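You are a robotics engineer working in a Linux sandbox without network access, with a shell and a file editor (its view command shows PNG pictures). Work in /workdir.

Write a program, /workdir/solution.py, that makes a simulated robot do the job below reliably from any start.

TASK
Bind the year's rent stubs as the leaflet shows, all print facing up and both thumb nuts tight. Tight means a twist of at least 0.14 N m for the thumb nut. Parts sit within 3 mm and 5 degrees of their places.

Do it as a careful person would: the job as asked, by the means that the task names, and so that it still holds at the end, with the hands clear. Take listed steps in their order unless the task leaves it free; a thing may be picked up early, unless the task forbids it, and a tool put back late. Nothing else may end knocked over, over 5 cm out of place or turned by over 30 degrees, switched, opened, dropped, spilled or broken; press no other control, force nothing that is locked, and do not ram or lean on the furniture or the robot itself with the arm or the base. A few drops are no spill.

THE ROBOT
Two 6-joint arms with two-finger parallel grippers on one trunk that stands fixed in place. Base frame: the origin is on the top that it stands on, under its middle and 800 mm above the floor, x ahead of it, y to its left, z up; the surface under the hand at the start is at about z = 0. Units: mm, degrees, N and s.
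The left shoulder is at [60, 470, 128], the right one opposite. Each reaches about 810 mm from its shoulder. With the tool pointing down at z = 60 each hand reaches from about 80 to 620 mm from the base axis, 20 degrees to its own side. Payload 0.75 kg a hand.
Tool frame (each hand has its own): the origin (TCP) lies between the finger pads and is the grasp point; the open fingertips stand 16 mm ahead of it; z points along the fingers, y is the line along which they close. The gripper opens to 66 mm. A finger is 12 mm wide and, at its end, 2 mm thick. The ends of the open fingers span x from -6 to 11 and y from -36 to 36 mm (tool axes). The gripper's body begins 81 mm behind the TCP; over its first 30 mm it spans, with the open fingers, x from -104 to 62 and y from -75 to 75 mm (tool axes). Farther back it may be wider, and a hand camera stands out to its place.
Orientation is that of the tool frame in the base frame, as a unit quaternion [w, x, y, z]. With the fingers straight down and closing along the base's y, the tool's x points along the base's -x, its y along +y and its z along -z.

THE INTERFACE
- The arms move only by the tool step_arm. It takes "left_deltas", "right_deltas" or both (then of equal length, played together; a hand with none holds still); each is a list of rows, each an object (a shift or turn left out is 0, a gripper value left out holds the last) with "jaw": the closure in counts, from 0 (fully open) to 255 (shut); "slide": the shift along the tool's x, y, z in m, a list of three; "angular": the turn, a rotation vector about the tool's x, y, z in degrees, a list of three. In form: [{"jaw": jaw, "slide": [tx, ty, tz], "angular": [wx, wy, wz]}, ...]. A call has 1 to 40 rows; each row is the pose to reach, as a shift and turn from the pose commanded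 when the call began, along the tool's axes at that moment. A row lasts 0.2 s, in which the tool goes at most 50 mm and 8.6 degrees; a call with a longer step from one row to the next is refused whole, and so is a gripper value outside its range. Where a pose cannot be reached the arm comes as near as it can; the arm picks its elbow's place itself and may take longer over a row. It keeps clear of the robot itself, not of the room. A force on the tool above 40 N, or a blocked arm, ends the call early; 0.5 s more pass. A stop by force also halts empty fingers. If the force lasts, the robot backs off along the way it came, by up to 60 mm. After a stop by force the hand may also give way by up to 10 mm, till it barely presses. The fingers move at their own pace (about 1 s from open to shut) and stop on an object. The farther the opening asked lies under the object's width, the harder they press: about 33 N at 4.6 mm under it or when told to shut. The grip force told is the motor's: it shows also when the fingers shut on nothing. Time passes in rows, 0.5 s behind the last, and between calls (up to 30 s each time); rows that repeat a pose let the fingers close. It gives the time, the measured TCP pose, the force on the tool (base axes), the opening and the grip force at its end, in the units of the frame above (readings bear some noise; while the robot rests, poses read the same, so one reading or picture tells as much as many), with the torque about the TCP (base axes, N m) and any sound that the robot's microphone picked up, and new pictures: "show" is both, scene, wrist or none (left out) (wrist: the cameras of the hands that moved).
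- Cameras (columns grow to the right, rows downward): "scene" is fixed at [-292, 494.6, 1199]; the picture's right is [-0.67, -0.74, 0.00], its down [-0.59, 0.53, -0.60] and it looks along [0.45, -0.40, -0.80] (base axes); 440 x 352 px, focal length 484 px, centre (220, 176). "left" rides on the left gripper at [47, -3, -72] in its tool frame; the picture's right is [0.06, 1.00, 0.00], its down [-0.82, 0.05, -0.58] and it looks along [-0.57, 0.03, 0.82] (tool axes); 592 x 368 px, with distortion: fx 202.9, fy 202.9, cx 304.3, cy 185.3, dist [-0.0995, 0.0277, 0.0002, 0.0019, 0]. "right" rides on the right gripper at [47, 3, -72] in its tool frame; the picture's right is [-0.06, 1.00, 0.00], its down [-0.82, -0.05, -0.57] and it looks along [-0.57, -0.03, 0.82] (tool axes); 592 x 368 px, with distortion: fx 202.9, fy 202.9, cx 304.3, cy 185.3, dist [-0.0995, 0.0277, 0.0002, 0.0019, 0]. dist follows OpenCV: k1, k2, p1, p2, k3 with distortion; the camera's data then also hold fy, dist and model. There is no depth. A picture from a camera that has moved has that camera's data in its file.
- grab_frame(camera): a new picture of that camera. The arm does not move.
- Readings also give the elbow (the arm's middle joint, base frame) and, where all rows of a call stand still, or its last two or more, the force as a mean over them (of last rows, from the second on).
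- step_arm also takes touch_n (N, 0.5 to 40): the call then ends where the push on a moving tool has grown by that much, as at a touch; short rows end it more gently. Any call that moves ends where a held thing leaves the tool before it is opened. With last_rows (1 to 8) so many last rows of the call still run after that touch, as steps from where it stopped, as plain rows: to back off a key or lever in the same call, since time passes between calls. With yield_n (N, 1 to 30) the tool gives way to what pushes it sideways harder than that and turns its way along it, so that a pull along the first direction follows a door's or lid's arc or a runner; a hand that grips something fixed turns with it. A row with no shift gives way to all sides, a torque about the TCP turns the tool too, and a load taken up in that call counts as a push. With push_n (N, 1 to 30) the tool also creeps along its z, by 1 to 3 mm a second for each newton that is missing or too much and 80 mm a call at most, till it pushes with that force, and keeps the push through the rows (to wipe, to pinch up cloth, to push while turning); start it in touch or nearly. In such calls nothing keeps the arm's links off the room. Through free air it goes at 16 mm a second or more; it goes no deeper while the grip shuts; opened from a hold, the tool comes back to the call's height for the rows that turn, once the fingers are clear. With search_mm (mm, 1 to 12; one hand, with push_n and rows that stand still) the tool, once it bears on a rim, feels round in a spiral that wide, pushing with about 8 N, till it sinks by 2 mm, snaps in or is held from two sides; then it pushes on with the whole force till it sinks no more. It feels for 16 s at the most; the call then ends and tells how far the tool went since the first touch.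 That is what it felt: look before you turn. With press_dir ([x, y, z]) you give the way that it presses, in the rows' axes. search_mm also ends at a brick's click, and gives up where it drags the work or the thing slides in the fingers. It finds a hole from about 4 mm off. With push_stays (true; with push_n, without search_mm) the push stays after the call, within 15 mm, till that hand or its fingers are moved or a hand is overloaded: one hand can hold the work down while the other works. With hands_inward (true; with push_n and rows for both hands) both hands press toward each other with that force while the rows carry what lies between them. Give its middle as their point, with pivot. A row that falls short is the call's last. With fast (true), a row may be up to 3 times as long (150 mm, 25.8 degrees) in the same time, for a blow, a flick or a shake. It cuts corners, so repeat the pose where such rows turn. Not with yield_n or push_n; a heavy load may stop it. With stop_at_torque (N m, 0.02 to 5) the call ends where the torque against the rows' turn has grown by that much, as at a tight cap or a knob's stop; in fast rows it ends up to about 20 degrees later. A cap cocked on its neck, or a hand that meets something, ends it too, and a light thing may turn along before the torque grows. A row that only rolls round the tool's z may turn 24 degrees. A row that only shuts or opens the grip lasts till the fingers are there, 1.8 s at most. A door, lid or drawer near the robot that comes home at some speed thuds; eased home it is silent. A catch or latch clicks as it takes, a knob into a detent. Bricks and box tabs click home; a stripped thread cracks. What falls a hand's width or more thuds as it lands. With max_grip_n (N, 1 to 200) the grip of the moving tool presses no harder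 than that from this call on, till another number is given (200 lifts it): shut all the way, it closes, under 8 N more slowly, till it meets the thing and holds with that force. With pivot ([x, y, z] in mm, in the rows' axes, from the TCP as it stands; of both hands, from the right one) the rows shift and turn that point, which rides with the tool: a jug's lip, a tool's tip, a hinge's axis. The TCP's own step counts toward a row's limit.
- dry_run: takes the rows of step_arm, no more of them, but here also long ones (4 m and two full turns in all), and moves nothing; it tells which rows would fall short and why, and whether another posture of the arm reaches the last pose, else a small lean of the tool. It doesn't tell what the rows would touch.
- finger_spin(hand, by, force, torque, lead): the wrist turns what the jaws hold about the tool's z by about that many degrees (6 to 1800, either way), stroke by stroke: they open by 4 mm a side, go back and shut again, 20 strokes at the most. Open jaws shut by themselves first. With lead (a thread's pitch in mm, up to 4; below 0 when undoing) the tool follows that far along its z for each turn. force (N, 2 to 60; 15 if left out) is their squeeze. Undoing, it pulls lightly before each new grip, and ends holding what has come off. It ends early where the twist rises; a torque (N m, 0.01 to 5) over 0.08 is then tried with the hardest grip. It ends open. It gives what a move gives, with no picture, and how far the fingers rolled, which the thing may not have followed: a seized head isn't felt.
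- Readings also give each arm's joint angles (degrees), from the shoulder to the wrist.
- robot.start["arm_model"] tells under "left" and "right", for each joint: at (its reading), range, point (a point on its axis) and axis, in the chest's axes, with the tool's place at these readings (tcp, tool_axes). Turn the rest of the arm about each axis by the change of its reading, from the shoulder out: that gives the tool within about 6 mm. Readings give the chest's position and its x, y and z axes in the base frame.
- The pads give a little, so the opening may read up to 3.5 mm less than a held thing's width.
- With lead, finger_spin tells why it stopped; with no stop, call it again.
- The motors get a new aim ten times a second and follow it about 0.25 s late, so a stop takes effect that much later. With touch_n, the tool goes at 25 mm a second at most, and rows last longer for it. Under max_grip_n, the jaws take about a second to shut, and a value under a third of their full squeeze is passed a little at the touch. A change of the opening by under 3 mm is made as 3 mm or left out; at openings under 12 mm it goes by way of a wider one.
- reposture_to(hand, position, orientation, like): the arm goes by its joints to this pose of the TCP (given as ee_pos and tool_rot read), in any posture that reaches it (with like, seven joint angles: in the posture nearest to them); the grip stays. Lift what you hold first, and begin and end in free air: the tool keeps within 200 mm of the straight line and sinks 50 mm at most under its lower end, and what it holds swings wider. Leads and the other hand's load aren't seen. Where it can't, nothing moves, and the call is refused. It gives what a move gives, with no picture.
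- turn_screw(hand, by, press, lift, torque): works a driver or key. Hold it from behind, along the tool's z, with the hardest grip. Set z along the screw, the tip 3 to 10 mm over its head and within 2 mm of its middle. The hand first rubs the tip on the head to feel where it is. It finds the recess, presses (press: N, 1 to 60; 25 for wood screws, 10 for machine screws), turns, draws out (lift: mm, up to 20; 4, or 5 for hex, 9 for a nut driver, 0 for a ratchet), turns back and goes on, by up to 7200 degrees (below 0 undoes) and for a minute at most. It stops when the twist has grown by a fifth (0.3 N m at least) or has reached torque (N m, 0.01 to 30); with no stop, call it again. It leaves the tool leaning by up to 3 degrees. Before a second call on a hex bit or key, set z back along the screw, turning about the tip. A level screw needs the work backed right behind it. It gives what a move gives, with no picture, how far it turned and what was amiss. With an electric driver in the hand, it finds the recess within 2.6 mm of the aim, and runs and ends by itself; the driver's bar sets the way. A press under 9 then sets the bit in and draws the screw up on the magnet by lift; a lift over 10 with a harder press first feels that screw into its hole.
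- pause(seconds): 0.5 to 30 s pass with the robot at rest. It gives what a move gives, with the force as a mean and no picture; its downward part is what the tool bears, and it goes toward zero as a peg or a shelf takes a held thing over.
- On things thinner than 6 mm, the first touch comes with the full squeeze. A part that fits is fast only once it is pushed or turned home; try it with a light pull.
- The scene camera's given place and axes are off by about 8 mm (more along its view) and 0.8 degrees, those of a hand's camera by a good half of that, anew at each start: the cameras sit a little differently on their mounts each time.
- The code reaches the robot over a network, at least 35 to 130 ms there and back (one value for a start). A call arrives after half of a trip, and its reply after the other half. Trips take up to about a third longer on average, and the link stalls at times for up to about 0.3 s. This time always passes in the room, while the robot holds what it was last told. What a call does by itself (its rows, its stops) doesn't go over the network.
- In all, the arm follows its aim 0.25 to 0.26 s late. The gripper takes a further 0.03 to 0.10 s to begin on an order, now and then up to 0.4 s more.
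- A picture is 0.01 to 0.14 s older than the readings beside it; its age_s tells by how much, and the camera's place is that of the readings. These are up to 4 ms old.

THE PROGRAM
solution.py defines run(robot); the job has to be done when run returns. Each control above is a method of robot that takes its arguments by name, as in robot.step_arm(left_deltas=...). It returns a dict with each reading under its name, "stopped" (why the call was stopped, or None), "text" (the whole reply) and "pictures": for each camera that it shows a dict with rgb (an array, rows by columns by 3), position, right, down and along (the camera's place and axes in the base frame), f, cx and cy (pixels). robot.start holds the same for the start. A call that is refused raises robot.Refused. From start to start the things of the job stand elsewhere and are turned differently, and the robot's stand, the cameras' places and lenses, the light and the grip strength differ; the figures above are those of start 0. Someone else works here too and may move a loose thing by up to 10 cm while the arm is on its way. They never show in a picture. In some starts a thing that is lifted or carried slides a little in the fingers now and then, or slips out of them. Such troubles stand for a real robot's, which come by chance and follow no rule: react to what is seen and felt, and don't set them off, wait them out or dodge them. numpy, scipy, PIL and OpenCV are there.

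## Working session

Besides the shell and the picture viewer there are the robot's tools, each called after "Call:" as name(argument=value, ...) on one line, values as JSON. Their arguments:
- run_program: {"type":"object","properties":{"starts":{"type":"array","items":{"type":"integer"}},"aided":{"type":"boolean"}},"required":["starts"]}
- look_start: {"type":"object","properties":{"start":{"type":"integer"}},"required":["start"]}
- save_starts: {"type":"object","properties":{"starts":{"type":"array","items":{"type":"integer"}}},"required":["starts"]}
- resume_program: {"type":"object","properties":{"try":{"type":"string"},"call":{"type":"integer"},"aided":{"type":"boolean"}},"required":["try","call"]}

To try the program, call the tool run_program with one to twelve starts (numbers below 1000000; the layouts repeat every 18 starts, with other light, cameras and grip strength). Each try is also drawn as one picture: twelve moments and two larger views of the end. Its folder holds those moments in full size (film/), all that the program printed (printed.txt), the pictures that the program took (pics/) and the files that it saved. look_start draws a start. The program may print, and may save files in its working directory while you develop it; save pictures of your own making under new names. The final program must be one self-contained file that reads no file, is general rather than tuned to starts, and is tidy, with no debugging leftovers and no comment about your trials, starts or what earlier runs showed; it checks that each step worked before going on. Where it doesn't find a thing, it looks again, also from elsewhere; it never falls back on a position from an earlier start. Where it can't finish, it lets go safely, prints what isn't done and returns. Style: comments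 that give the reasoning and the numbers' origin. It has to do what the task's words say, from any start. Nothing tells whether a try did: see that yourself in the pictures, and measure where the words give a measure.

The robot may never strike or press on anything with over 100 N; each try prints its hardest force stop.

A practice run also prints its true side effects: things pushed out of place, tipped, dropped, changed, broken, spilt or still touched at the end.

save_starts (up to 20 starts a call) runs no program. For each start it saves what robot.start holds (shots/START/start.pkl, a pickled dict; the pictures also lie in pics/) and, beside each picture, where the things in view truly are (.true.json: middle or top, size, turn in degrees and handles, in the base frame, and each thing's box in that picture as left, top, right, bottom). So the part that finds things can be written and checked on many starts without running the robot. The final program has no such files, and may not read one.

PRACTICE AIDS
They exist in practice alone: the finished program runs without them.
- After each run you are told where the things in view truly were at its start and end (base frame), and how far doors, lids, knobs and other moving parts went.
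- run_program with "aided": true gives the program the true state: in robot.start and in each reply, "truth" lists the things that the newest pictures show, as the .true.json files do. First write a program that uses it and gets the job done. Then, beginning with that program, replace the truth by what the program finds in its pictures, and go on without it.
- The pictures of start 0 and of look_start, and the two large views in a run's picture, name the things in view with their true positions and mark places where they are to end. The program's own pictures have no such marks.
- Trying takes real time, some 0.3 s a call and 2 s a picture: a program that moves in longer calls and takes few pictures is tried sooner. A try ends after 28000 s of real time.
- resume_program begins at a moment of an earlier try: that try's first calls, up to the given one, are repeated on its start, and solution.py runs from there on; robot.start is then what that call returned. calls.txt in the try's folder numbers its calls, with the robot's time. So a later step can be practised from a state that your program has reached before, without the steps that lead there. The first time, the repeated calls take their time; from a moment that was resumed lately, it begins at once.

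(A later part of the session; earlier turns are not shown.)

```bash
cd /workdir && sed -n 1,420p src/e_job.py
```

```text
# ------------------------------------------------------------------ the job

BINDER_X = 205.0        # where both arms reach the posts with ease
TIP_HEIGHT = 11.5       # fingertips in a grasp: midway between a board and the cards on its rails
STROKE = 330.0          # of the wrist on a nut, within its range of 350
TIGHT = 0.18            # N m: the 0.14 asked for, and three times what the mean of two readings errs by
STIFFNESS = 0.0016      # N m by which a nut's twist grows, at most, for each degree on the stack

# Points on the bulky parts of a hand, in the tool frame: the rail that the fingers run on, the
# camera, and the wrist with the housing opposite the camera.
HAND = np.array([(x, y, z) for x, rear in ((-27, -111), (21, -99))
                 for y in np.linspace(-75, 75, 7) for z in np.linspace(-79, rear, 4)]
                + [(62, y, -81) for y in (-20, 0, 20)]
                + [(x, y, z) for x in (-104, -70, -30, 30) for y in (-30, 0, 30) for z in range(-96, -200, -12)])


def end_of(grip):
    """Over which end of a held part the camera is: 1 for its x, -1 for the other."""
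    return np.sign(grip[0, 0])


class Job:
    def __init__(self, robot):
        self.arms = []
        self.arms += [Arm(robot, name, self.arms) for name in ("left", "right")]
        self.back = Thing("binder back", MAROON, (150, 68, 6), 6.0, 0)
        self.parts = leaflet_order()
        self.bar, *self.nuts = self.parts[-3:]
        self.bound_bar = replace(self.bar, mirrors=(WOOD,))     # on the cover no true wood is beside it
        self.stack = [self.back]
        self.riser = []         # its solids
        self.vacated = []       # (size, pose) of the parts that have been taken
        self.misses = []        # the grasps that have failed since one held
        self.corrections = {}   # to the binder's pose as each lookout shows it

    @property
    def height(self):
        """Of the stack, without the nuts."""
        return sum(part.size[2] for part in self.stack if not part.round)

    @property
    def face(self):
        """The binder as it looks from above: the uppermost sheet, and the bar on it if that is there."""
        sheet = [part for part in self.stack if part.seat == (0, 0)][-1]
        bar = [np.add(self.bar.outline, (0, 0, POST_Y, POST_Y))] * (self.bar in self.stack)
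        return replace(sheet, size=(*sheet.size[:2], min(self.height, 34)), side=0, top=self.height,
                       labels=(*sheet.labels, *bar),
                       pose=nudged(self.back.pose, (0, 0, self.height - self.back.top)))

    def seat(self, part):
        """The pose of a part on the stack, or where it goes next; of a nut, before it is screwed down."""
        below = self.stack[:self.stack.index(part)] if part in self.stack else self.stack
        under = POST_LENGTH - NUT_SLIDE if part.round else sum(other.size[2] for other in below) - self.back.top
        return self.back.pose @ pose((*part.seat, under + part.size[2]))

    def bulk(self, above):
        """The stack with its tabs as a solid, 3 mm wider all round and up to so far above its top."""
        return box(self.back.pose, (-63, -29, -20), (72, 29, self.height - self.back.top + above))

    def look(self, arm):
        view = arm.look()
        if arm.held:
            view.solids.append(arm.held.solid(view.tool @ arm.grip, 1.5))
        return view

    def park(self, arm):
        arm.travel(level(220, 300 * arm.side, 180, -90 * arm.side) @ DOWN)

    # ---- finding out where everything is

    def sight(self, view, things):
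        """Sightings of the things' corners; a thing seen for the first time gets its pose."""
        sightings = []
        for thing in things:
            if thing.pose is None and thing.side != -view.arm.side:
                guess, match = view.search(thing, (300, 260 * thing.side, thing.top), 190, thing.yaws)
            elif thing.pose is not None and view.sees(carry(thing.pose, thing.corners())).sum() >= 3:
                guess, match = view.search(thing, thing.pose[:3, 3], 60, yaw_of(thing.pose) + np.arange(-16, 17, 4))
            else:
                continue
            if match < (0.7 if thing.pose is None else 0.55):
                continue
            frame, share = view.fit(thing, guess, (5, 5, 8, 3, 3, 4))
            points = thing.corners()[view.sees(carry(frame, thing.corners()))]
            if share > 0.6 and len(points) >= 3:
                sightings.append((view, thing, points, view.pixels(carry(frame, points))))
                if thing.pose is None:
                    thing.pose = guess
        return sightings

    def survey(self):
        """Looks at the parts from many sides, which shows where they lie and how the arms err."""
        marks = [self.back] + self.parts[:-3]
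        views, ahead = [], []
        for arm in self.arms:
            arm.travel(level(260, 260 * arm.side, 260, 0) @ DOWN, opening=OPENING)
        for arm in self.arms:
            s = arm.side

            def visit(x, y, z, yaw, tilt=(0, 0, 0)):
                arm.move(nudged(level(x, y, z, yaw) @ DOWN, turn=tilt))
                views.append(arm.look())
                self.sight(views[-1], [thing for thing in marks if thing.pose is None])
            visit(210, 190 * s, 250, 0)
            visit(335, 200 * s, 250, 0)
            visit(330, 110 * s, 290, 0, (0, -42, 0))
            ahead.append(views[-1])
            x, y = np.mean([t.pose[:2, 3] for t in marks if t.side == s and t.pose is not None], axis=0)
            visit(x - 10, y + 50 * s, 170, 0, (25 * s, 0, 0))
            visit(x - 10, y - 50 * s, 170, 0, (-25 * s, 0, 0))
            visit(x - 30, y - 50 * s, 170, 80 * s)
            visit(x - 60, y, 90, 0)
            visit(x - 30, y + 50 * s, 150, -90 * s)
            visit(x - 50, y - 20 * s, 130, -90 * s, (40 * s, 0, 0))
            visit(220, 20 * s, 170, -90 * s)
            self.park(arm)
        for _ in range(2):
            calibrate(self.arms, [one for view in views for one in self.sight(view, marks)])
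        self.find_riser(ahead)

    def find_riser(self, views):
        """The riser's top overhangs the desk just where a hand's rail is in a grasp."""
        foot = LeafletFoot("leaflet", GREY, (428, 8, 0), 135.0, 0)
        for view in views:
            view.place()
        whole, match = max((view.search(foot, (500, 30, foot.top), 120, np.arange(-112, -65, 1.5)) for view in views),
                           key=lambda found: found[1])
        if match < 0.4:
            raise Stuck("the riser with the leaflet wasn't found")
        for view in views:      # each arm sees the end that it has to keep clear of
            side = view.arm.side
            end, match = view.search(replace(foot, size=(40, 8, 0), side=side), carry(whole, (-194 * side, 0, 0)), 40,
                                     [yaw_of(whole)])
            at = end @ pose((194 * side, 0, 0)) if match > 0.4 else whole
            # The riser is 500 wide and its planks 12 thick; it begins 40 before the leaflet. 5 mm are added.
            self.riser += [box(at @ pose((-128 * side, 0, 0)), (-128, -45, -15), (128, 190, 5)),
                           box(at @ pose((-244 * side, 0, 0)), (-11, -45, -135), (11, 190, 0))]

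    def clear(self, tool, lift=60):
        """Whether a hand stays off the riser at this pose, and on its way straight up from it."""
        return not any(meet(carry(tool, HAND) + (0, 0, z), self.riser) for z in np.linspace(0, lift, 7))

    def off_binder(self, tool, opening):
        """Whether a hand stays off the binder."""
        fingers = [(x * (9 + 0.3 * up), side * (opening / 2 + out * (3 + 0.37 * up)), FINGERTIP - up)
                   for up in range(0, 80, 6) for x in (-1, 0, 1) for side in (-1, 1) for out in (0, 1)]
        # Fingertips may come down on the stack beside something that lies there, so its top is left out.
        posts = [box(self.back.pose, tip - (8, 8, POST_LENGTH), tip + (8, 8, 5)) for tip in TIPS]
        return not meet(carry(tool, np.r_[fingers, HAND]), posts + [self.bulk(-6)])

    def find(self, arm, thing):
        """Seeks a thing from high above: where it was last seen, then, if in doubt, from other places."""
        spots = [(x, y * arm.side) for x, y in ((210, 200), (320, 200), (250, 40), (260, 340), (140, 160))]
        if thing.pose is not None:
            aside = (30, 190 * arm.side) if arm.held else (-20, 0)      # what is held hides what is below
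            spots.insert(0, (thing.pose[:2, 3] + aside).clip((140, -400), (330, 400)))
        least = 0.4 if thing.labels else 0.55
        best, thing.pose = least, None
        for x, y in spots:
            above = level(x, y, 220, 0) @ DOWN
            if best > least + 0.15 * abs(thing.side) or arm.room(above) < 0:
                continue
            arm.travel(above, opening=None if arm.held else OPENING)
            view, found = self.look(arm), []
            if thing.side:      # a part may have fallen on the binder, or look like one that is bound already
                view.solids += [part.solid(self.seat(part), 2) for part in self.stack if part.hues == thing.hues]
                found.append(view.search(thing, self.face.pose[:3, 3] + (0, 0, thing.size[2]), 70, thing.yaws))
                found = [one for one in found if view.likeness(thing, one[0]) > 0.8]
                view.solids.append(self.bulk(2))
            found.append(view.search(thing, (x + 20, y, thing.top), 200, thing.yaws))
            if view.likeness(thing, found[-1][0]) < 0.5:
                found.pop()
            for guess, match in found:
                if match > best:
                    best, thing.pose = match, guess
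        if thing.pose is None:
            raise Stuck(f"the {thing.name} wasn't found")

    def spot(self, view, thing):
        """Measures a loose thing anew, if it shows near where it was."""
        x, y, z = thing.pose[:3, 3]
        if thing.round:
            yaws, reach, ways = thing.yaws, 16, [(z, 10, 0.3)]
        else:   # it lies as it was laid out or, after a fall, askew on the desk, on a board or on other parts
            yaws, reach = thing.yaws[abs(wrapped(2 * (thing.yaws - yaw_of(thing.pose)))) < 30], 40
            ways = [(thing.top, 3, 0.3), (z, 10, 10)] + [(thing.size[2] + under, 10, 10) for under in (0, 10, 20, 32)]
        fits = []
        for top, rise, tilt in ways:
            guess, match = view.search(thing, (x, y, top), reach, yaws)
            if match > 0.4:
                fits.append(view.fit(thing, guess, (3, 3, rise, tilt, tilt, 3), WIDE if tilt > 1 else NEAR))
                if fits[-1][1] > 0.9:
                    break
        frame, share = max(fits, key=lambda fit: fit[1], default=(None, 0))
        if share <= 0.5:
            return False
        if thing.round:     # its size tells its height within 2 mm: enough to know the board from the desk
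            frame[2, 3] = next((top for top in (thing.top, thing.size[2]) if abs(frame[2, 3] - top) < 3.5), frame[2, 3])
        thing.pose = view.right_way_round(thing, frame) if thing.tab else frame
        return True

    # ---- the binder back

    def working_place(self):
        """Midway between the boards, lying as the parts do."""
        edges, yaws = [], []
        for side in (1, -1):
            parts = [part for part in self.parts if part.side == side and part.pose is not None]
            yaws.append(np.median([yaw_of(part.pose) % 180 - 180 for part in parts]))
            along = level(0, 0, 0, yaws[-1])[:3, 0]
            end = side * max((side * carry(part.pose, part.corners()) @ along).max() for part in parts)
            edges.append((end - BINDER_X * along[0]) / along[1])
        return level(BINDER_X, np.clip(np.mean(edges), -45, 45), self.back.top, np.mean(yaws))

    def inspect_back(self, arm):
        """Measures the bare back and tells from its posts which way round it lies."""
        back = self.back
        for _ in range(3):
            x, y = back.pose[:2, 3]
            arm.travel(level(min(x - 15, 300), y, 170, 0) @ DOWN, opening=OPENING)
            view = self.look(arm)
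            if self.spot(view, back):
                back.pose = max((level(*back.pose[:2, 3], back.top, yaw_of(back.pose) + turn) for turn in (0, 180)),
                                key=lambda frame: sum(view.tip(tip, 3)[1] for tip in carry(frame, TIPS)))
                return
            self.find(arm, back)
        raise Stuck("the binder back couldn't be measured")

    def bring_back(self):
        """Carries the back by a post to where both arms can work on it."""
        back, place = self.back, self.working_place()
        if back.pose is None:
            self.find(self.arms[0], back)
        arm = self.arms[int(back.pose[1, 3] < 0)]
        for _ in range(6):
            self.inspect_back(arm)
            way = gap(back.pose, place)
            if norm(way[:2]) < 20 and abs(way[5]) < 12:
                return self.park(arm)
            plans = []
            for turn in (way[5], way[5] / 2):
                route = [level(*(back.pose[:2, 3] + share * way[:2]), 0, yaw_of(back.pose) + share * turn)
                         for share in np.linspace(0, 1, 6)]
                for x in (-POST_X, POST_X):
                    for yaw in range(0, 360, 30):
                        tools = [frame @ level(x, POST_Y, 38, yaw) @ DOWN for frame in route]
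                        if all(self.clear(tool) for tool in tools):
                            plans.append((min(arm.room(tool) for tool in tools), tools, route[-1]))
                # Poses 36 degrees apart at most: 20 to spare at each means the roll never meets its end.
                plans = [plan for plan in plans if plan[0] > 20]
                if plans:
                    break
            else:
                raise Stuck("the binder back is out of reach")
            _, tools, end = max(plans, key=lambda plan: plan[0])
            arm.travel(tools[0], opening=40)
            arm.settle(tools[0], 2, 2)
            arm.shut(40)
            if 2 < arm.width < 7:
                arm.move(*[nudged(tool, (0, 0, 14)) for tool in tools], tools[-1], pace=22)
                back.pose = nudged(end, (0, 0, back.top))
            arm.open(40)
        raise Stuck("the binder back couldn't be brought within reach of both hands")

    # ---- taking a thing

    def grasps(self, arm, thing, lean=0, along=0, turn=0):
        """The free tool poses with the fingertips on either side of a thing, the best first.

        The best puts the camera at the end that will point to the arm's own side on the binder.
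        """
        depth = TIP_HEIGHT - thing.top + 3 * abs(np.sin(np.radians(lean)))
        grasps = [thing.pose @ level(along, 0, depth, turn + yaw + 90 - 90 * arm.side) @ DOWN
                  @ pose(turn=(0, lean, 0)) @ pose((0, 0, -FINGERTIP)) for yaw in (0, 180)]
        return [grasp for grasp in grasps if self.clear(grasp, 6 if lean else 60) and arm.room(grasp) > 3]

    def pinch(self, arm, thing, grasp):
        """Lowers the open fingers round the thing and shuts them; the opening tells if they have it."""
        self.misses.append(grasp)
        up, depth = thing.pose[:3, 2], thing.top - TIP_HEIGHT
        above = nudged(grasp, (depth + 5) * up)
        arm.open(thing.size[1] + 10)
        arrived = arm.move(nudged(above, max(0, gap(above, arm.tool)[:3] @ up) * up), above, pace=15)
        if not arrived or gap(above, arm.tool)[2] > 4 or arm.push > 10:
            return False                               # a finger stands on something
        arm.settle(above, 2, 1.5, tries=2)
        # Beside a fallen thing the ground may be higher than under it, so the fingers feel their way.
        for share in (1,) if thing.lies_level else (0.4, 0.6, 0.8, 1):
            goal = nudged(above, -share * (depth + 5) * up)
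            arrived = arm.move(goal, pace=6)
            if not arrived or arm.push > 7 and gap(goal, arm.tool)[2] > 1:
                break
        short = gap(grasp, arm.tool)[2]
        if not arrived or short > depth + 1.5:
            return False
        if short > 3:                                  # fingertips on the ground have to slide on it
            arm.move(nudged(grasp, (0, 0, short - 2)))
        arm.shut(12 if thing.size[2] < 3 else 20, thing.size[1] - 7)    # cards get no more than they need
        if arm.has(thing):
            self.misses.clear()
        else:
            arm.open(thing.size[1] + 10)
        return arm.has(thing)

    def shift(self, arm, thing, grasp, way):
        """Lays a thing a little way off without turning it."""
        if self.pinch(arm, thing, grasp):
            lifted = nudged(grasp, (0, 0, 6 if thing.lies_level else 14))
            arm.move(lifted, nudged(lifted, way), nudged(grasp, way), pace=12)
            arm.open(thing.size[1] + 14)
            thing.pose, grasp = nudged(thing.pose, way), nudged(grasp, way)
        return grasp

    def draw_out(self, arm, thing):
        """Fetches a thing from beside the riser and lays it where its like has lain.

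        The hand leans so far that its rail passes under the riser's top.
        """
        def leaning():
            for lean in (50, 45, 55, 40, 60, 35):
                for grasp in self.grasps(arm, thing, lean):
                    if arm.side * grasp[1, 2] > 0:
                        return grasp
            raise Stuck(f"the {thing.name} is out of reach")
        grasp = leaning()
        others = [part.pose[:3, 3] for part in self.parts if part not in self.stack and part.pose is not None]
        ways = [frame[:3, 3] - thing.pose[:3, 3] for size, frame in self.vacated
                if size == thing.size and min(norm(frame[:3, 3] - other) for other in others) > 65]
        # Failing that, 12 mm nearer: a card still lies well on its 40 mm rails.
        way = min((way for way in ways if way[0] < -50), key=norm, default=np.array([-12, 0, 0])) * (1, 1, 0)
        over = np.array([0, 0, thing.top - TIP_HEIGHT + 5])
        front = nudged(grasp, over + (-80, way[1], 0))
        arm.travel(nudged(front, (0, 0, 12)), opening=OPENING)
        arm.settle(front, 3, 1.5)
        arm.move(nudged(grasp, over), pace=15)
        if self.spot(self.look(arm), thing):
            grasp = self.shift(arm, thing, leaning(), way)
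        else:
            thing.pose = None
        arm.move(nudged(grasp, over), front, pace=15)

    def push_along(self, arm, thing, view):
        """Pushes a thing lengthwise with shut fingers, so that one end stands out beyond its neighbour."""
        def hindrance(place):
            x, y = place
            return (3 * view.clutter(thing.pose, x, y, 14, 10)
                    + view.clutter(thing.pose, -1.2 * x, 0, 40, thing.size[1] + 26))
        self.misses.clear()
        behind, aside = thing.size[0] / 2 + 13, thing.size[1] / 4
        for x, y in sorted(((x, y) for y in (0, -aside, aside) for x in (-behind, behind)), key=hindrance):
            for grasp in self.grasps(arm, thing, along=x):
                start, way = nudged(grasp, y * thing.pose[:3, 1]), -42 * np.sign(x) * thing.pose[:3, 0] * (1, 1, 0)
                if all(self.off_binder(tool, 0) and self.clear(tool) for tool in (start, nudged(start, way))):
                    arm.travel(nudged(start, (0, 0, 20)), opening=0)
                    arm.settle(nudged(start, (0, 0, 18)), 1.5, 3)
                    arm.move(start, nudged(start, way), nudged(start, 0.9 * way + (0, 0, 25)), pace=8)
                    thing.pose = nudged(thing.pose, 0.8 * way)
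                    return

    def hover(self, thing, grasp):
        """Where to measure a thing from: 45 mm up it shows whole. A nut's size tells its height only from right above."""
        near, far = (grasp @ pose((-38 if thing.round else 8, 0, -up)) for up in (45, 90))
        return near if self.off_binder(near, OPENING) else far

    def way_for(self, thing, view, grasp, lean, along):
        """Which way to shift a thing if that grasp is too far out, or leans, and so won't do for carrying it."""
        if abs(along) < (20 if thing.lies_level else 40):       # a hand leans away from what is in its way
            return -30 * unit(grasp[:3, 2] * (1, 1, 0)) * bool(lean)
        room = [view.clutter(thing.pose, 0, side * (thing.size[1] / 2 + 12), 100, 14) for side in (-1, 1)]
        if min(room) < 0.1 < max(room) and thing.lies_level:        # off its one neighbour
            return 11 * np.sign(room[0] - room[1]) * thing.pose[:3, 1] * (1, 1, 0)
        return along * thing.pose[:3, 0] * (1, 1, 0)        # its middle to where the fingers have found room

    def choose(self, arm, thing, view, shifts):
        """The grasp that promises most, with its way_for: central, upright, new, and over bare wood."""
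        places = ([(0, turn) for turn in (0, -30, 30, -60, 60, 90)] if thing.round
                  else [(along, 0) for along in (0, -12, 12, -24, 24, -38, 38, -50, 50)])
        # What shows beside a thing that lies askew or high may be under it, and then does no harm.
        dread = 2 if thing.lies_level else 0.8
        best, width = (np.inf, None, None), thing.size[1]
        for (along, turn), lean in product(places, (0, -10, 10, -20, 20, -35, 35)):
            cost = (1 + shifts / 2) * norm((along, 2 * lean, turn / 3)) / 120
            for grasp in self.grasps(arm, thing, lean, along, turn) if cost < best[0] else ():
                frame = thing.pose @ level(0, 0, 0, turn)
                middle = carry(inv(frame) @ grasp, (0, 0, FINGERTIP - 10))[0]       # of the fingers' last 20 mm
                crowd = max(view.clutter(frame, middle, side * (width / 2 + 9.5), 34 + 2 * abs(middle - along), 9)
                            for side in (-1, 1))
                choice = (cost + min(4 * crowd, dread), grasp, self.way_for(thing, view, grasp, lean, along))
                free = all(self.off_binder(tool, width + 10) and self.clear(tool, 10)
                           for tool in (grasp, nudged(grasp, choice[2])))
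                stale = any(norm(gap(tool, miss)) < 9 for tool in (grasp, grasp @ HALF_TURN) for miss in self.misses)
                if choice[0] < best[0] and free and not stale:
                    best = choice
                    tr('CHOICE', along, turn, lean, round(crowd, 2), round(choice[0], 2), choice[2])
        return best[1:]

    def stand_up(self, arm, nut, view):
        """Sets a nut that has landed on its side back on its collar, on its board. False if it doesn't lie so."""
        lying = replace(nut, size=(10, nut.size[1], 0), tab=(5, 9, -6.5, 6.5), top=TIP_HEIGHT + 5)  # its section
        guess, _ = view.search(lying, nut.pose[:3, 3], 20, lying.yaws)
        lying.pose, share = max((view.fit(lying, frame, (3, 3, 10, 0.3, 0.3, 6))
                                 for frame in (guess, guess @ level(4, 0, 0, 180))), key=lambda fit: fit[1])
        if share < 0.7:
            return False
        grasps = [grasp for lean in (35, -35, 20, -20, 0) for grasp in self.grasps(arm, lying, lean)
                  if grasp[:3, 2] @ lying.pose[:3, 0] > -0.1 and self.off_binder(grasp, nut.size[1] + 10)]
        if not grasps or len(self.misses) > 1:
            self.push_along(arm, lying, view)
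            return True
        arm.travel(nudged(grasps[0], (0, 0, 25)))
        if self.pinch(arm, lying, grasps[0]):
            # Leaning the other way turns it by up to 75 degrees; from 38 off upright it falls onto its collar.
            x, y = next((frame for size, frame in self.vacated if size == nut.size), nut.pose)[:2, 3]
            roll = 180 * (grasps[0][:3, 0] @ lying.pose[:3, 0] > 0)
            end = level(x, y, BOARD_TOP + 8, 90) @ pose(turn=(0, 40, 0)) @ level(0, 0, FINGERTIP, roll) @ DOWN
            arm.travel(nudged(end, (0, 0, 15)))
            arm.move(end, pace=6)
            arm.open(nut.size[1] + 10)
            nut.pose = level(x, y, nut.top, -90)
```

```bash
cd /workdir && sed -n '421,$p' src/e_job.py
```

```text
        return True

    def take(self, arm, thing):
        """Picks a thing up from wherever it lies now."""
        shifts = 0
        for _ in range(20):
            if thing.pose is None:
                self.find(arm, thing)
            aimed = self.grasps(arm, thing)
            if not aimed:
                self.draw_out(arm, thing)
                continue
            arm.travel(self.hover(thing, aimed[0]), opening=OPENING)
            view = arm.look()
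            if thing.round and self.stand_up(arm, thing, view):
                continue
            if not self.spot(view, thing):
                self.find(arm, thing)
                continue
            if not any(norm(gap(aimed[0], grasp)) < 12 for grasp in self.grasps(arm, thing)):
                continue        # it is measured best from right above
            grasp, way = self.choose(arm, thing, view, shifts)
            if grasp is None or len(self.misses) > 3:
                self.push_along(arm, thing, view)
            elif way.any():
                self.shift(arm, thing, grasp, way)
                shifts += 1
            elif not thing.symmetric and (arm.name, end_of(inv(grasp) @ thing.pose)) not in self.corrections:
                self.sight_in(arm, arm.side)        # it can only be taken the other way round
            elif self.pinch(arm, thing, grasp):
                return self.lift(arm, thing, grasp)
        raise Stuck(f"the {thing.name} couldn't be picked up")

    def lift(self, arm, thing, grasp):
        if thing.symmetric:     # however it is gripped, it counts as held the usual way round
            thing.pose = thing.pose @ level(0, 0, 0, yaw_of(inv(thing.pose) @ grasp @ DOWN))
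        self.vacated.append((thing.size, thing.pose))
        arm.held, arm.grip = thing, inv(arm.tool) @ thing.pose
        arm.grip[1, 3] = 0      # the fingers centre it
        arm.move(nudged(grasp, (0, 0, 30)), pace=15)
        self.regard(arm)

    def regard(self, arm):
        """Measures how the thing sits in the fingers, where it may have slid, and gives the view."""
        view, spread = arm.look(), (3, 3, 0.05, 1, 1, 1) if arm.held.round else (3, 1, 2, 2, 4, 2)
        # A wide search would rather take the edge of a like colour behind, so a narrow one vies with it.
        frame, share = max((view.fit(arm.held, view.tool @ arm.grip, spread, reaches) for reaches in ((3, 2), WIDE)),
                           key=lambda fit: fit[1])
        if share > 0.4:
            arm.grip = inv(view.tool) @ frame
        view.solids.append(arm.held.solid(view.tool @ arm.grip, 1.5))
        return view

    def put_back(self, arm):
        """Lays what the fingers hold where it was taken from."""
        grasp = arm.held.pose @ inv(arm.grip)
        arm.travel(nudged(grasp, (0, 0, 25)))
        arm.move(nudged(grasp, (0, 0, 2)), pace=8)
        arm.open()

    # ---- putting it over the posts

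    def find_binder(self, arm):
        face, before = self.face, yaw_of(self.back.pose)
        self.find(arm, face)
        self.back.pose = level(*face.pose[:2, 3], self.back.top, before + wrapped(2 * (yaw_of(face.pose) - before)) / 2)

    def by_cover(self, view):
        """The closed binder's pose, or None. The tips don't stand out against the clamp bar."""
        face, (x0, x1, y0, y1) = self.face, self.face.labels[0]
        guess, match = view.search(face, face.pose[:3, 3], 36, yaw_of(face.pose) + np.arange(-30, 31, 3))
        view.solids += [nut.solid(guess @ pose((*nut.seat, 16)), 5) for nut in self.nuts if nut in self.stack]
        # The label can't be mistaken. Cover and bar both have play on the posts, so the bar gets an equal say.
        label, to_label = Thing("label", GREY, (x1 - x0, y1 - y0, 0), 0, 0), (0, (y0 + y1) / 2, -self.bar.size[2])
        frame, share = view.fit(label, guess @ pose(to_label), (6, 4, 0.05, 0.1, 0.1, 3), (22, 10, 5, 2))
        frame, _ = view.fit(self.bound_bar, frame @ pose(np.subtract((0, POST_Y, 0), to_label)),
                            (0.5, 0.2, 0.05, 0.1, 0.1, 0.3), (5, 2))
        if match > 0.15 and share > 0.6:
            return frame @ pose((0, -POST_Y, self.back.top - self.height))

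    def binder_in(self, view, reach):
        return self.by_cover(view) if self.bar in self.stack else view.posts(self.back.pose, reach)

    def overhead(self, end):
        """The tool above the binder, with its camera over the post at that end."""
        return self.back.pose @ level(0, POST_Y, POST_LENGTH + 40, 90 + 90 * end) @ DOWN

    def over_tips(self, arm, height):
        """The tool when the held part's holes are so far above the posts' tips."""
        return self.back.pose @ pose((*arm.held.seat, POST_LENGTH + arm.held.size[2] + height)) @ inv(arm.grip)

    def lookout(self, arm, end):
        """The tool swung aside about the post under its camera: then no part that it holds hides a tip."""
        swung = self.back.pose @ level(end * POST_X, POST_Y, POST_LENGTH + 38, end * 58)
        return swung @ level(-52 * end, -54, 0, 90 + 90 * end) @ DOWN

    def sight_in(self, arm, end):
        """Learns how far the lookout misplaces the posts, by seeing them from where the hand threads."""
        for _ in range(3):
            arm.travel(self.back.pose @ level(0, 0, POST_LENGTH + 26, 90 + 90 * end) @ DOWN, opening=OPENING)
            view = self.look(arm)
            if self.stack == [self.back]:
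                frame, share = view.fit(self.back, self.back.pose, (4, 4, 3, 0.1, 0.1, 3))
                if share > 0.7:
                    arm.faults[FOOT[2]] += self.back.top - frame[2, 3]
                    view.place()
            true = view.posts(self.back.pose, 7)
            if true is not None:
                self.back.pose = true
                arm.move(self.lookout(arm, end))
                seeming = self.look(arm).posts(true, 5)
                if seeming is not None:
                    self.corrections[arm.name, end] = inv(seeming) @ true
                    return
            self.find_binder(arm)
        raise Stuck("the posts weren't found")

    def engage(self, arm):
        """Lowers the holes onto the tips in two short steps, since a miss pushes the part out of the grip."""
        arm.move(self.over_tips(arm, 14), self.over_tips(arm, 5), pace=20)
        arm.settle(self.over_tips(arm, 4), 0.9, 2)
        for depth in (4, 8):
            arm.move(self.over_tips(arm, -depth), pace=2)
            view = self.regard(arm)
            sunk = POST_LENGTH - carry(inv(self.back.pose) @ view.tool @ arm.grip, arm.held.holes)[:, 2].max()
            tr('SUNK', arm.held.name, round(sunk, 1))
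            if sunk > 4:
                return True
            if sunk < 0.7:
                break
        arm.move(self.over_tips(arm, 8), pace=4)
        return False

    def thread(self, arm, part, aims):
        """Puts the held part over the posts and onto the stack. False if the holes won't find the tips."""
        end = end_of(arm.grip)
        key = (arm.name, part.name if part.round else end)
        for x, y in islice(aims, 3 if part.round else 10):      # misses soon tilt a nut in the fingers
            arm.travel(self.overhead(end) if part.round else self.lookout(arm, end))
            frame = self.binder_in(self.regard(arm), 9)
            if frame is None:
                self.find_binder(arm)
                continue
            correction = self.corrections.get(key, np.eye(4)) @ pose((1.2 * x, 1.2 * y, 0))
            self.back.pose = frame @ correction
            if self.engage(arm):
                self.corrections[key] = correction
                if not part.round:
                    # Fingertips that stand out below a part must not touch the stack, or they drag it as they open.
                    below = max(0, FINGERTIP + 2 - arm.grip[2, 3] - part.size[2])
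                    arm.move(self.over_tips(arm, min(self.height - self.back.top - POST_LENGTH + below + 1.5, -6)), pace=6)
                arm.open(part.size[1] + 8)
                arm.move(arm.rise(TRAVEL_HEIGHT), pace=20)
                return True
        return False

    def confirm(self, arm, part):
        """Counts a part to the stack if it shows there, print up; from the other end too, in case it glares."""
        self.stack.append(part)
        for end in (-arm.side, arm.side):
            arm.travel(self.overhead(end), opening=OPENING)
            view, look = arm.look(), self.bound_bar if part is self.bar else part
            for again in (False, True):     # the binder may have shifted as the part went down
                if again and (frame := self.binder_in(view, 16)) is not None:
                    self.back.pose = frame
                    view.place()
                seat = self.seat(part)
                if any(view.sits(look, seat @ pose((x, y, 0))) for x, y in product((0, -2, 2, -4, 4), repeat=2)):
                    part.pose = seat
                    return True
        self.stack.pop()
        return False

    def add(self, part):
        arm = self.arms[int(part.side < 0)]
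        # Hole and chamfer allow 1.7 mm; after two misses the tries go round the aim, about that far from it.
        aims = cycle(((0, 0), (0, 0), (1, 0), (-1, 0), (0, 1), (0, -1), (1, 1), (-1, -1), (1, -1), (-1, 1)))
        for _ in range(10):
            try:
                self.take(arm, part)
                if self.thread(arm, part, aims):
                    part.pose = self.face.pose
                else:
                    self.put_back(arm)
            except Dropped:
                part.pose = arm.tool @ arm.grip
                arm.open(part.size[1] + 8)
            # What slips out right over the posts may well end up on them.
            if norm(gap(part.pose, self.back.pose)[:2]) < 50 and self.confirm(arm, part):
                return self.park(arm)
            self.find(arm, part)
        raise Stuck(f"the {part.name} wouldn't go over the posts")

    # ---- the nuts

    def locate(self, arm):
        """Measures the closed binder anew with that arm's camera."""
        for _ in range(3):
            arm.travel(self.overhead(-arm.side), opening=OPENING)
            frame = self.by_cover(arm.look())
            if frame is not None:
                self.back.pose = frame
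                return
            self.find_binder(arm)
        raise Stuck("the closed binder wasn't found")

    def approach(self, arm, nut):
        self.locate(arm)
        nut.pose = self.back.pose @ pose((*nut.seat, nut.pose[2, 3] - self.back.top))
        arm.move(nudged(arm.tool, (*gap(arm.tool, nut.pose)[:2], 0)), opening=40)

    def grip_nut(self, arm, nut):
        """Winds the wrist back above a nut and shuts the fingers hard on its upper two thirds."""
        above = nudged(arm.tool, (0, 0, nut.pose[2, 3] + FINGERTIP + 5 - arm.tool[2, 3]))
        arm.roll(arm.joints_for(above, arm.q), -STROKE / 2)
        frame, share = arm.look().fit(nut, nut.pose, (3, 3, 0.05, 0.1, 0.1, 0.1), WIDE)
        if share > 0.4:
            nut.pose = frame
        arm.settle(level(*nut.pose[:3, 3] + (0, 0, 7), yaw_of(arm.tool @ DOWN)) @ DOWN, 1.2, 1.5, tries=3)
        arm.held, arm.grip = nut, inv(arm.tool) @ nut.pose
        arm.shut(200)

    def stroke(self, arm, nut, twists):
        """Turns a nut as far as the wrist goes, and adds to twists what it took. True once it is tight.

        The strain eases within a second of each step, so a reading tells a little less than it was.
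        """
        self.grip_nut(arm, nut)
        centre, wrist, tight = arm.q, -STROKE / 2, False
        while wrist < STROKE / 2 - 20 and not tight:
            wrist = min(wrist + np.clip((TIGHT - max(twists[-3:])) / STIFFNESS, 20, STROKE / 3), STROKE / 2)
            arm.roll(centre, wrist)
            if len(arm.idle) < 12:      # for five strokes the nut runs free: only the wrist's friction shows
                arm.idle.append(arm.twist)
            twists.append(arm.twist - min(np.mean(arm.idle), 0.15))
            tight = sum(sorted(twists[1:])[-2:]) > 2 * TIGHT
        top = nut.pose[2, 3] - PITCH * (wrist + STROKE / 2) / 360
        nut.pose = level(*arm.tool[:2, 3], max(top, self.height + nut.size[2] - 0.5), 0)
        arm.open(40)
        return tight

    def hold_down(self, arm):
        """Presses shut fingers on the back's ledge, leaning out over its corner, away from the other hand."""
        end = -arm.side
        for _ in range(3):
            self.locate(arm)
            touch = self.back.pose @ pose((68 * end, 22, 2.5), (-25, 25 * end, 0)) @ level(0, 0, FINGERTIP, 90) @ DOWN
            near, away = touch @ pose((0, 0, -6)), touch @ pose((0, 0, -120))
            arm.travel(away, opening=0)
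            arm.move(near, pace=20)
            arm.settle(near, 1.5, 2)
            arm.move(touch, nudged(touch, (0, 0, -6)), pace=3)     # the arm springs by about 2 N a mm
            if arm.push > 6 and abs(gap(touch, arm.tool)[2]) < 4:
                return near, away
            arm.move(near, away, pace=20)
        raise Stuck("the binder couldn't be held down")

    def tighten(self, nut, expected):
        """Screws a nut tight while the other hand keeps the binder from turning along.

        expected is the twist that it may have already.
        """
        arm, helper = self.arms if nut.seat[0] < 0 else self.arms[::-1]
        twists, tight = [expected], False
        for _ in range(4):
            way_out = self.hold_down(helper)
            try:
                self.approach(arm, nut)
                tight = any(self.stroke(arm, nut, twists) for _ in range(10))       # the thread asks for seven
            except Dropped:
                arm.open(40)
            finally:
                self.park(arm)
                helper.move(*way_out, pace=20)
                self.park(helper)
            if tight:
                return
        raise Stuck(f"the {nut.name} doesn't come tight")

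    def work(self):
        self.survey()
        self.bring_back()
        for arm in self.arms:
            self.sight_in(arm, -arm.side)
            self.park(arm)
        for part in self.parts:
            self.add(part)
        for nut in self.nuts:
            self.tighten(nut, 0)
        self.tighten(self.nuts[0], TIGHT)       # the second nut squeezes the stack, which eases the first

    def give_up(self):
        """Lays down what is held and takes the hands clear."""
        for arm in self.arms:
            with suppress(Dropped):
                if arm.held:
                    self.put_back(arm)
            arm.open(max(arm.width, 40))
            self.park(arm)


def run(robot):
    job = Job(robot)
    try:
        job.work()
        print("The stubs are bound and both thumb nuts are tight.")
    except (Stuck, robot.Refused) as reason:
        left = [part.name for part in job.parts if part not in job.stack]
        print(f"Stopped: {reason}. Not done: {', '.join(left + ['tightening the thumb nuts'])}.")
        job.give_up()
```

```bash
cd /workdir && cat mk.sh && cat dev/dbg.py && cat dev/x3.py && cat /tmp/nr.py && cat dev/rp.py && cat dev/ed.py && ls; ls runs 2>/dev/null | tail
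```

```text
#!/bin/bash
# builds dev/sol.py (clean) and solution.py (with dev/dbg.py unless "final")
cd /workdir; cat src/[a-z]_*.py > dev/sol.py
if [ "$1" = final ]; then cp dev/sol.py solution.py; else cat dev/sol.py dev/dbg.py $1 > solution.py; fi
python -m py_compile solution.py


# ======================= development only =======================
import pickle, time, traceback, sys, os, glob
np.set_printoptions(precision=2, suppress=True, linewidth=200)
cv2.setNumThreads(1)
LOG = []; VIEWS = []; STATES = {}; NOW = [0.0]; JOB = []
TR = open('trace.txt', 'w')
def tr(*a): print('%4d %6.1f' % (len(LOG) - 1, NOW[0]), *a, file=TR, flush=True)
def p6(T): return np.r_[T[:3, 3], turn_of(T)]
def _pack(rep):
    rep = dict(rep)
    rep['pictures'] = {k: dict(v, rgb=None) for k, v in (rep.get('pictures') or {}).items()}
    return rep
class Spy:
    def __init__(s, robot):
        NOW[0] = robot.start['time_s']; s.r = robot; s.start = robot.start; s.Refused = robot.Refused; LOG.append(('start', {}, _pack(robot.start)))
    def __getattr__(s, name):
        def f(**kw):
            rep = getattr(s.r, name)(**kw); LOG.append((name, kw, _pack(rep))); NOW[0] = rep.get('time_s', NOW[0])
            if name != 'grab_frame':
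                extra = [l for l in rep['text'].split('\n') if l.strip() and not l.startswith(('left_', 'right_', 'chest', 'time')) and 'allow a turn' not in l and 'stops so far' not in l]
                if extra or rep['stopped']: tr('TEXT', name, ' | '.join(extra))
            return rep
        return f
def _wrap(cls, name, after, before=None):
    old = getattr(cls, name)
    def new(self, *a, **k):
        if before: before(self, *a, **k)
        out = old(self, *a, **k); after(out, self, *a, **k); return out
    setattr(cls, name, new)
def _view(out, v, arm, shot):
    v.rec = dict(n=len(VIEWS), call=len(LOG) - 1, arm=arm.name, q=v.q, width=v.width, faults=arm.faults.copy(), ops=[], by=sys._getframe(3).f_code.co_name + '<' + sys._getframe(4).f_code.co_name,
                 held=arm.held and arm.held.name, grip=None if arm.grip is None else arm.grip.copy(), stack=len(JOB[0].stack), back=JOB[0].back.pose,
                 shot=dict(shot, rgb=None))
    os.makedirs('v', exist_ok=True); cv2.imwrite('v/%03d.png' % len(VIEWS), v.rgb[..., ::-1]); VIEWS.append(v.rec)
_wrap(View, '__init__', _view)
def _op(kind):
    def f(out, v, *a, **k):
        args = [x.name if isinstance(x, Thing) else x for x in a]
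        v.rec['ops'].append((kind, args, k, out, v.solids[2:]))
        if sys._getframe(2).f_code.co_name in ('sight', 'spot') or kind == 'fit' and len(v.rec['ops']) == 2 and v.rec['ops'][0][0] == 'fit' and norm(gap(v.rec['ops'][0][3][0], out[0])) < .5: return
        if kind == 'search': tr('v%d search' % v.rec['n'], args[0], p6(out[0])[[0, 1, 5]], 'match %.2f' % out[1])
        elif kind == 'fit': tr('v%d fit' % v.rec['n'], args[0], 'z %.1f' % out[0][2, 3], 'd', p6(inv(a[1]) @ out[0]), 'share %.2f' % out[1])
        else: tr('v%d' % v.rec['n'], kind, None if out is None else p6(inv(a[0]) @ out)[[0, 1, 5]], np.round([v.tip(t, a[1])[1] for t in carry(a[0], TIPS)], 2))
    return f
_wrap(Job, 'spot', lambda out, job, v, t: tr('SPOT', 'v%d' % v.rec['n'], t.name, out, t.pose[:3, 3], 'yaw %.0f' % yaw_of(t.pose), 'tilt', np.degrees(t.pose[2, :2]).round(), 'share %.2f' % max([o[3][1] for o in v.rec['ops'] if o[0] == 'fit'], default=0)))
for _n in ('search', 'fit', 'posts', 'bores'):
    if hasattr(View, _n): _wrap(View, _n, _op(_n))
def _move(out, arm, *t, **k):
    tr('   move', arm.name[0], t[-1][:3, 3].round(0), 'err', gap(t[-1], arm.tool), 'F', LOG[-1][2].get(arm.name + '_force'), 'w', arm.width, '' if out else 'STOPPED')
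    LOG[-1][2]['dbg'] = dict(arm=arm.name, want=arm.joints_for(t[-1], arm.q), q=arm.q, aim=arm.aim, lead=arm.lead.copy())
_wrap(Arm, 'move', _move)
_wrap(Arm, 'shut', lambda out, arm, *f: tr('   shut', arm.width, LOG[-1][2][arm.name + '_finger_force']))
_wrap(Arm, 'roll', lambda out, arm, q, a: tr('   roll %.0f -> %.1f twist %.2f push %.1f w %.1f' % (a, arm.q[5], arm.twist, arm.push, arm.width), arm.tool[:3, 3], '' if out else 'STOPPED'))
_wrap(Job, 'stroke', lambda out, job, arm, nut, tw: tr('STROKE', out, np.array(tw[-6:]), 'fric %.3f' % np.mean(arm.idle)))
_wrap(Job, 'confirm', lambda out, job, arm, part: tr('INPLACE', part.name, int(out)))
_wrap(Job, 'stand_up', lambda out, job, *a: out and tr('== stand_up'))
def _stage(name):
    def before(job, *a, **k):
        tr('==', name, [getattr(x, 'name', x) for x in a if not isinstance(x, (np.ndarray, View))])
        if name in ('add', 'bring_back', 'run_down', 'tighten'):
            robots = [arm.robot for arm in job.arms]
            STATES[NOW[0]] = (name, len(LOG) - 1, pickle.dumps(([{k: v for k, v in arm.__dict__.items() if k not in ('robot', 'held', 'pair')} for arm in job.arms],
                [t.pose for t in [job.back] + job.parts], len(job.stack), {k: v for k, v in job.__dict__.items() if k not in ('arms', 'back', 'parts', 'stack', 'bar', 'nuts', 'bound_bar') and not callable(v)})))
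    _wrap(Job, name, lambda *a, **k: None, before)
for _n in ('survey', 'bring_back', 'add', 'take', 'draw_out', 'thread', 'find', 'tighten', 'hold_down', 'push_along', 'shift', 'put_back', 'give_up', 'sight_in'):
    if hasattr(Job, _n): _stage(_n)
_wrap(Job, '__init__', lambda out, job, r: None, lambda job, r: JOB.append(job))
_print = print
def print(*a, **k):
    _print(*a, **k)
    if 'file' not in k: tr('PRINT', *a)
def _restore(job, robot):
    """on resume: finds the earlier run by its robot time and loads the job's state"""
    t = robot.start['time_s']
    for key, (name, call, blob, start) in RESUME.items():
        if abs(key[0] - t) < 3 and np.allclose(key[1], robot.start['left_ee_pos'] + robot.start['right_ee_pos'], atol=3): break
    else: raise SystemError('no state for %s' % t)
    arms, poses, n, rest = pickle.loads(blob)
    for arm, d in zip(job.arms, arms): arm.balance = np.ones(3); arm.__dict__.update(d); arm.read(robot.start)
    for th, p in zip([job.back] + job.parts, poses): th.pose = p
    job.stack = ([job.back] + job.parts)[:n]; job.__dict__.update(rest)
    job.survey = lambda: None
    if name != 'bring_back': job.bring_back = lambda: None
    if job.corrections: job.sight_in = lambda *a: None
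    if name == 'fasten':
        for a in job.arms: a.aim_known = False; a.lead = LEAD.copy()
    add = job.add; job.add = lambda part: part in job.stack or add(part)
_run = run
def run(robot):
    spy = Spy(robot)
    if robot.start['time_s'] > 1:
        spy.start = min(RESUME.items(), key=lambda kv: abs(kv[0][0] - robot.start['time_s']))[1][3]; LOG[0] = ('start', {}, spy.start)
        _wrap(Job, '__init__', lambda out, job, r: _restore(job, robot))
    try:
        _run(spy)
    finally:
        pickle.dump((LOG, VIEWS, STATES), open('log.pkl', 'wb')); print('cpu %.0f' % time.process_time())
# nut drops: bare binder, the nut is dropped again and again on its way to the posts
import random
_RNG = random.Random(); _DUE = []
_oldstep = Arm.step
def _step(arm, rows, **o):
    if arm.held and _DUE and len(rows) > 5:
        k = max(1, int(_DUE.pop() * len(rows)) - 1)
        rows = [dict(r) for r in (rows + [rows[-1]] * 2)[:k + 2]]; rows[k]['jaw'] = jaw_for(arm.held.size[1] + 6)
        tr('INDUCED left the tool', k)
        arm.call("step_arm", **{arm.name + "_deltas": rows})
        arm.aim, arm.aim_known = arm.aim_for(arm.q, 0), False
        raise Dropped
    return _oldstep(arm, rows, **o)
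Arm.step = _step
def _truth(tag):
    t = [e[2]['truth'] for e in LOG if e[2].get('truth')][-1]
    tr('TRUTH', tag, [(x['centre'], x.get('tilt')) for x in (t if isinstance(t, list) else sum(t.values(), [])) if 'nut' in x['name']])
def _work(job):
    job.survey(); job.bring_back(); arm = job.arms[0]; job.sight_in(arm, -1); job.park(arm)
    nut = job.nuts[0]
    for i in range(24):
        try:
            job.take(arm, nut); _truth('held')
            if norm(gap(nut.pose, job.vacated[0][1])[:2]) > 40:
                nut.pose = job.vacated[0][1]; arm.travel(nudged(nut.pose @ inv(arm.grip), (0, 0, 30)))
            _DUE[:] = [_RNG.uniform(0.3, 1.0)]
            arm.travel(job.overhead(-1))
        except Dropped:
            _DUE.clear(); nut.pose = arm.tool @ arm.grip; arm.open(30)
        except Stuck as e:
            print('FAILED', e); job.give_up(); job.misses.clear(); nut.pose = None
        job.find(arm, nut); _truth('fell')
Job.work = _work
import sys,glob,re; sys.path.insert(0,'dev')
from rp import *
T=np.array(NUT_RESTS)[:,0]
for run in ['034_start12','034_start15']+sorted(x.split('/')[-1] for x in glob.glob('runs/03[12]*')):
    R=Run(run); o=[]
    for n,r in enumerate(R.V[:-1]):
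        h=R.V[n+1]
        if not r['held'] and h['held'] and 'nut' in h['held'] and r['ops']:
            f=max([x[3] for x in r['ops'] if x[0]=='fit'],key=lambda x:x[1])[0]
            v=R.view(n); a=v.nut_rests(f[:3,3]-(0,0,5)); w=R.view(n+1); b=w.nut_rests((w.tool@h['grip'])[:3,3]-(0,0,5))
            t=R.L[h['call']][2].get('truth'); tt='?'
            if t: tt=max([x for x in t if 'nut' in x['name']],key=lambda x:x['centre'][2])['tilt']
            if a is None or b is None: o.append(f'{tt}:None'); continue
            m=a[0]+b[0]; k=m.argmax()
            o.append(f'{tt}:{T[k]}({100*(m[k]-m[T!=T[k]].max()):.0f})')
    print(run,*o)
import sys,pickle,time; sys.path.insert(0,'/workdir/dev')
import numpy as np, cv2
import sol
from sol import *
np.set_printoptions(precision=2, suppress=True, linewidth=200)
def p6(T): return np.r_[T[:3, 3], turn_of(T)]
class Run:
    """R=Run('012_start0'); R.view(n) rebuilds a View (v.rec has ops: (kind,args,kw,out,solids)); R.thing(name)"""
    def __init__(s,run):
        s.name=run; s.dir=f'/workdir/runs/{run}'; s.L,s.V,s.S=pickle.load(open(s.dir+'/log.pkl','rb')); s.start=s.L[0][2]
        s.job=Job(s)
    def thing(s,name):
        if name=='leaflet': return LeafletFoot("leaflet", GREY, (420, 8, 0), 135.0, 0)
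        if 'nut' in name: return s.job.nuts[0]
        return [t for t in [s.job.back]+s.job.parts if t.name==name][0]
    def view(s,n,solids=False):
        r=s.V[n]; arm=[a for a in s.job.arms if a.name==r['arm']][0]
        arm.q,arm.width=r['q'],r['width']; arm.balance=np.ones(3); arm.faults=r['faults'] if r['faults'].any() else [x for x in s.V if x['arm']==r['arm']][-1]['faults']
        v=View(arm,dict(r['shot'],rgb=cv2.imread(s.dir+'/v/%03d.png'%n)[...,::-1])); v.rec=r
        if solids and r['ops']: v.solids+=r['ops'][-1][4]
        return v
def px(u,sc): return tuple(((np.array(u)+.5)*sc-.5).round().astype(int).tolist())
def overlay(view,items=None,sc=2,reach=2):
    im=cv2.resize(view.rgb,None,fx=sc,fy=sc,interpolation=cv2.INTER_CUBIC)
    for thing,frame in items:
        if thing is None:
            for u in view.pixels(carry(frame,TIPS)): cv2.drawMarker(im,px(u,sc),(0,255,0),cv2.MARKER_CROSS,5)
            continue
        pts,found,_=view.trace(thing,frame,reach)
        for u,f in zip(view.pixels(carry(frame,pts)),found):
            cv2.circle(im,px(u,sc),int(sc>1),(0,255,255),-1)
            if np.isfinite(f[0]): cv2.circle(im,px(f,sc),int(sc>1),(255,0,0),-1)
    return im
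def shown(R,n,sc=1):
    v=R.view(n); it=[]
    for kind,a,k,out,_ in v.rec['ops']:
        if kind=='posts': it.append((None,a[0] if out is None else out[0] if isinstance(out,tuple) else out))
        elif kind!='search' or len(v.rec['ops'])==1: it.append((R.thing(a[0]),out[0]))
    im=overlay(v,it,sc); cv2.putText(im,f"{R.name} v{n} {v.rec['by']}",(3,im.shape[0]-5),0,.4,(0,255,0)); return im
def grid(ims,cols,out='/tmp/m.png'):
    H=max(i.shape[0] for i in ims); W=max(i.shape[1] for i in ims)
    m=np.zeros((H*((len(ims)+cols-1)//cols),W*cols,3),np.uint8)
    for k,i in enumerate(ims): m[k//cols*H:k//cols*H+i.shape[0],k%cols*W:k%cols*W+i.shape[1]]=i
    cv2.imwrite(out,m[...,::-1])
PAL=np.array([(150,120,80),(255,255,255),(255,130,180),(110,0,30),(255,255,0),(255,130,0),(0,200,0),(0,80,255)],np.uint8)
if __name__=='__main__':   # rp.py run cols scale n n n
    R=Run(sys.argv[1]); grid([shown(R,int(n),float(sys.argv[3])) for n in sys.argv[4:]],int(sys.argv[2]))
def tipcrops(v,G,reach,sc=6,h=22):
    ims=[]
    for t in carry(G,TIPS):
        p,c=v.tip(t,reach); u=v.pixels(t); o=np.round(u).astype(int)-h
        im=cv2.getRectSubPix(v.rgb,(2*h+1,2*h+1),tuple((o+h).astype(float))); im=cv2.resize(im,None,fx=sc,fy=sc,interpolation=cv2.INTER_CUBIC)
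        cv2.drawMarker(im,px(u-o,sc),(0,255,255),cv2.MARKER_CROSS,5)
        a=np.radians(np.arange(0,360,15)); pts=np.concatenate([p+np.c_[r*np.cos(a),r*np.sin(a),0*a-d] for r,d in ((1.5,0),(2.5,1),(2.5,14))])
        cv2.polylines(im,[cv2.convexHull(np.array([px(q-o,sc) for q in v.pixels(pts)]))],True,(0,255,0),1)
        cv2.putText(im,'v%d %.2f'%(v.rec['n'],c),(2,12),0,.45,(255,255,0)); ims.append(im)
    return ims
def both(run,n,box=(0,368,120,470)):
    v=Run(run).view(n); a,b,c,d=box
    return [v.rgb[a:b,c:d],PAL[classify(v.rgb.astype(np.float32),v.light)][a:b,c:d]]
def at(run,c,over=False,box=(0,300,150,450),sc=1):
    R=Run(run); n=[n for n,x in enumerate(R.V) if x['call']>=c][0]; a,b,d,e=np.array(box)*sc
    im=(shown(R,n,sc) if over else cv2.resize(R.view(n).rgb,None,fx=sc,fy=sc))[a:b,d:e].copy(); cv2.putText(im,f'{run[4:]} v{n} c{R.V[n]["call"]}',(3,b-a-5),0,.45,(0,255,0)); return im
def sub(path, old, new):
    s=open('/workdir/'+path).read()
    assert s.count(old)==1,(s.count(old),old[:60])
    open('/workdir/'+path,'w').write(s.replace(old,new))
def between(path, a, b, new):
    """replaces from a up to (not including) b; b None = end"""
    s=open('/workdir/'+path).read()
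    assert s.count(a)==1,(s.count(a),a)
    i=s.index(a); j=len(s) if b is None else s.index(b,i+1)
    open('/workdir/'+path,'w').write(s[:i]+new+s[j:])
A,B,C,D,E='src/a_head.py','src/b_things.py','src/c_arm.py','src/d_vision.py','src/e_job.py'
__pycache__
dev
mk.sh
pics
runs
shots
solution.py
src
start0
031_start6
031_start9
032_start10
032_start11
032_start7
032_start8
033_start12
033_start15
034_start12
034_start15
```

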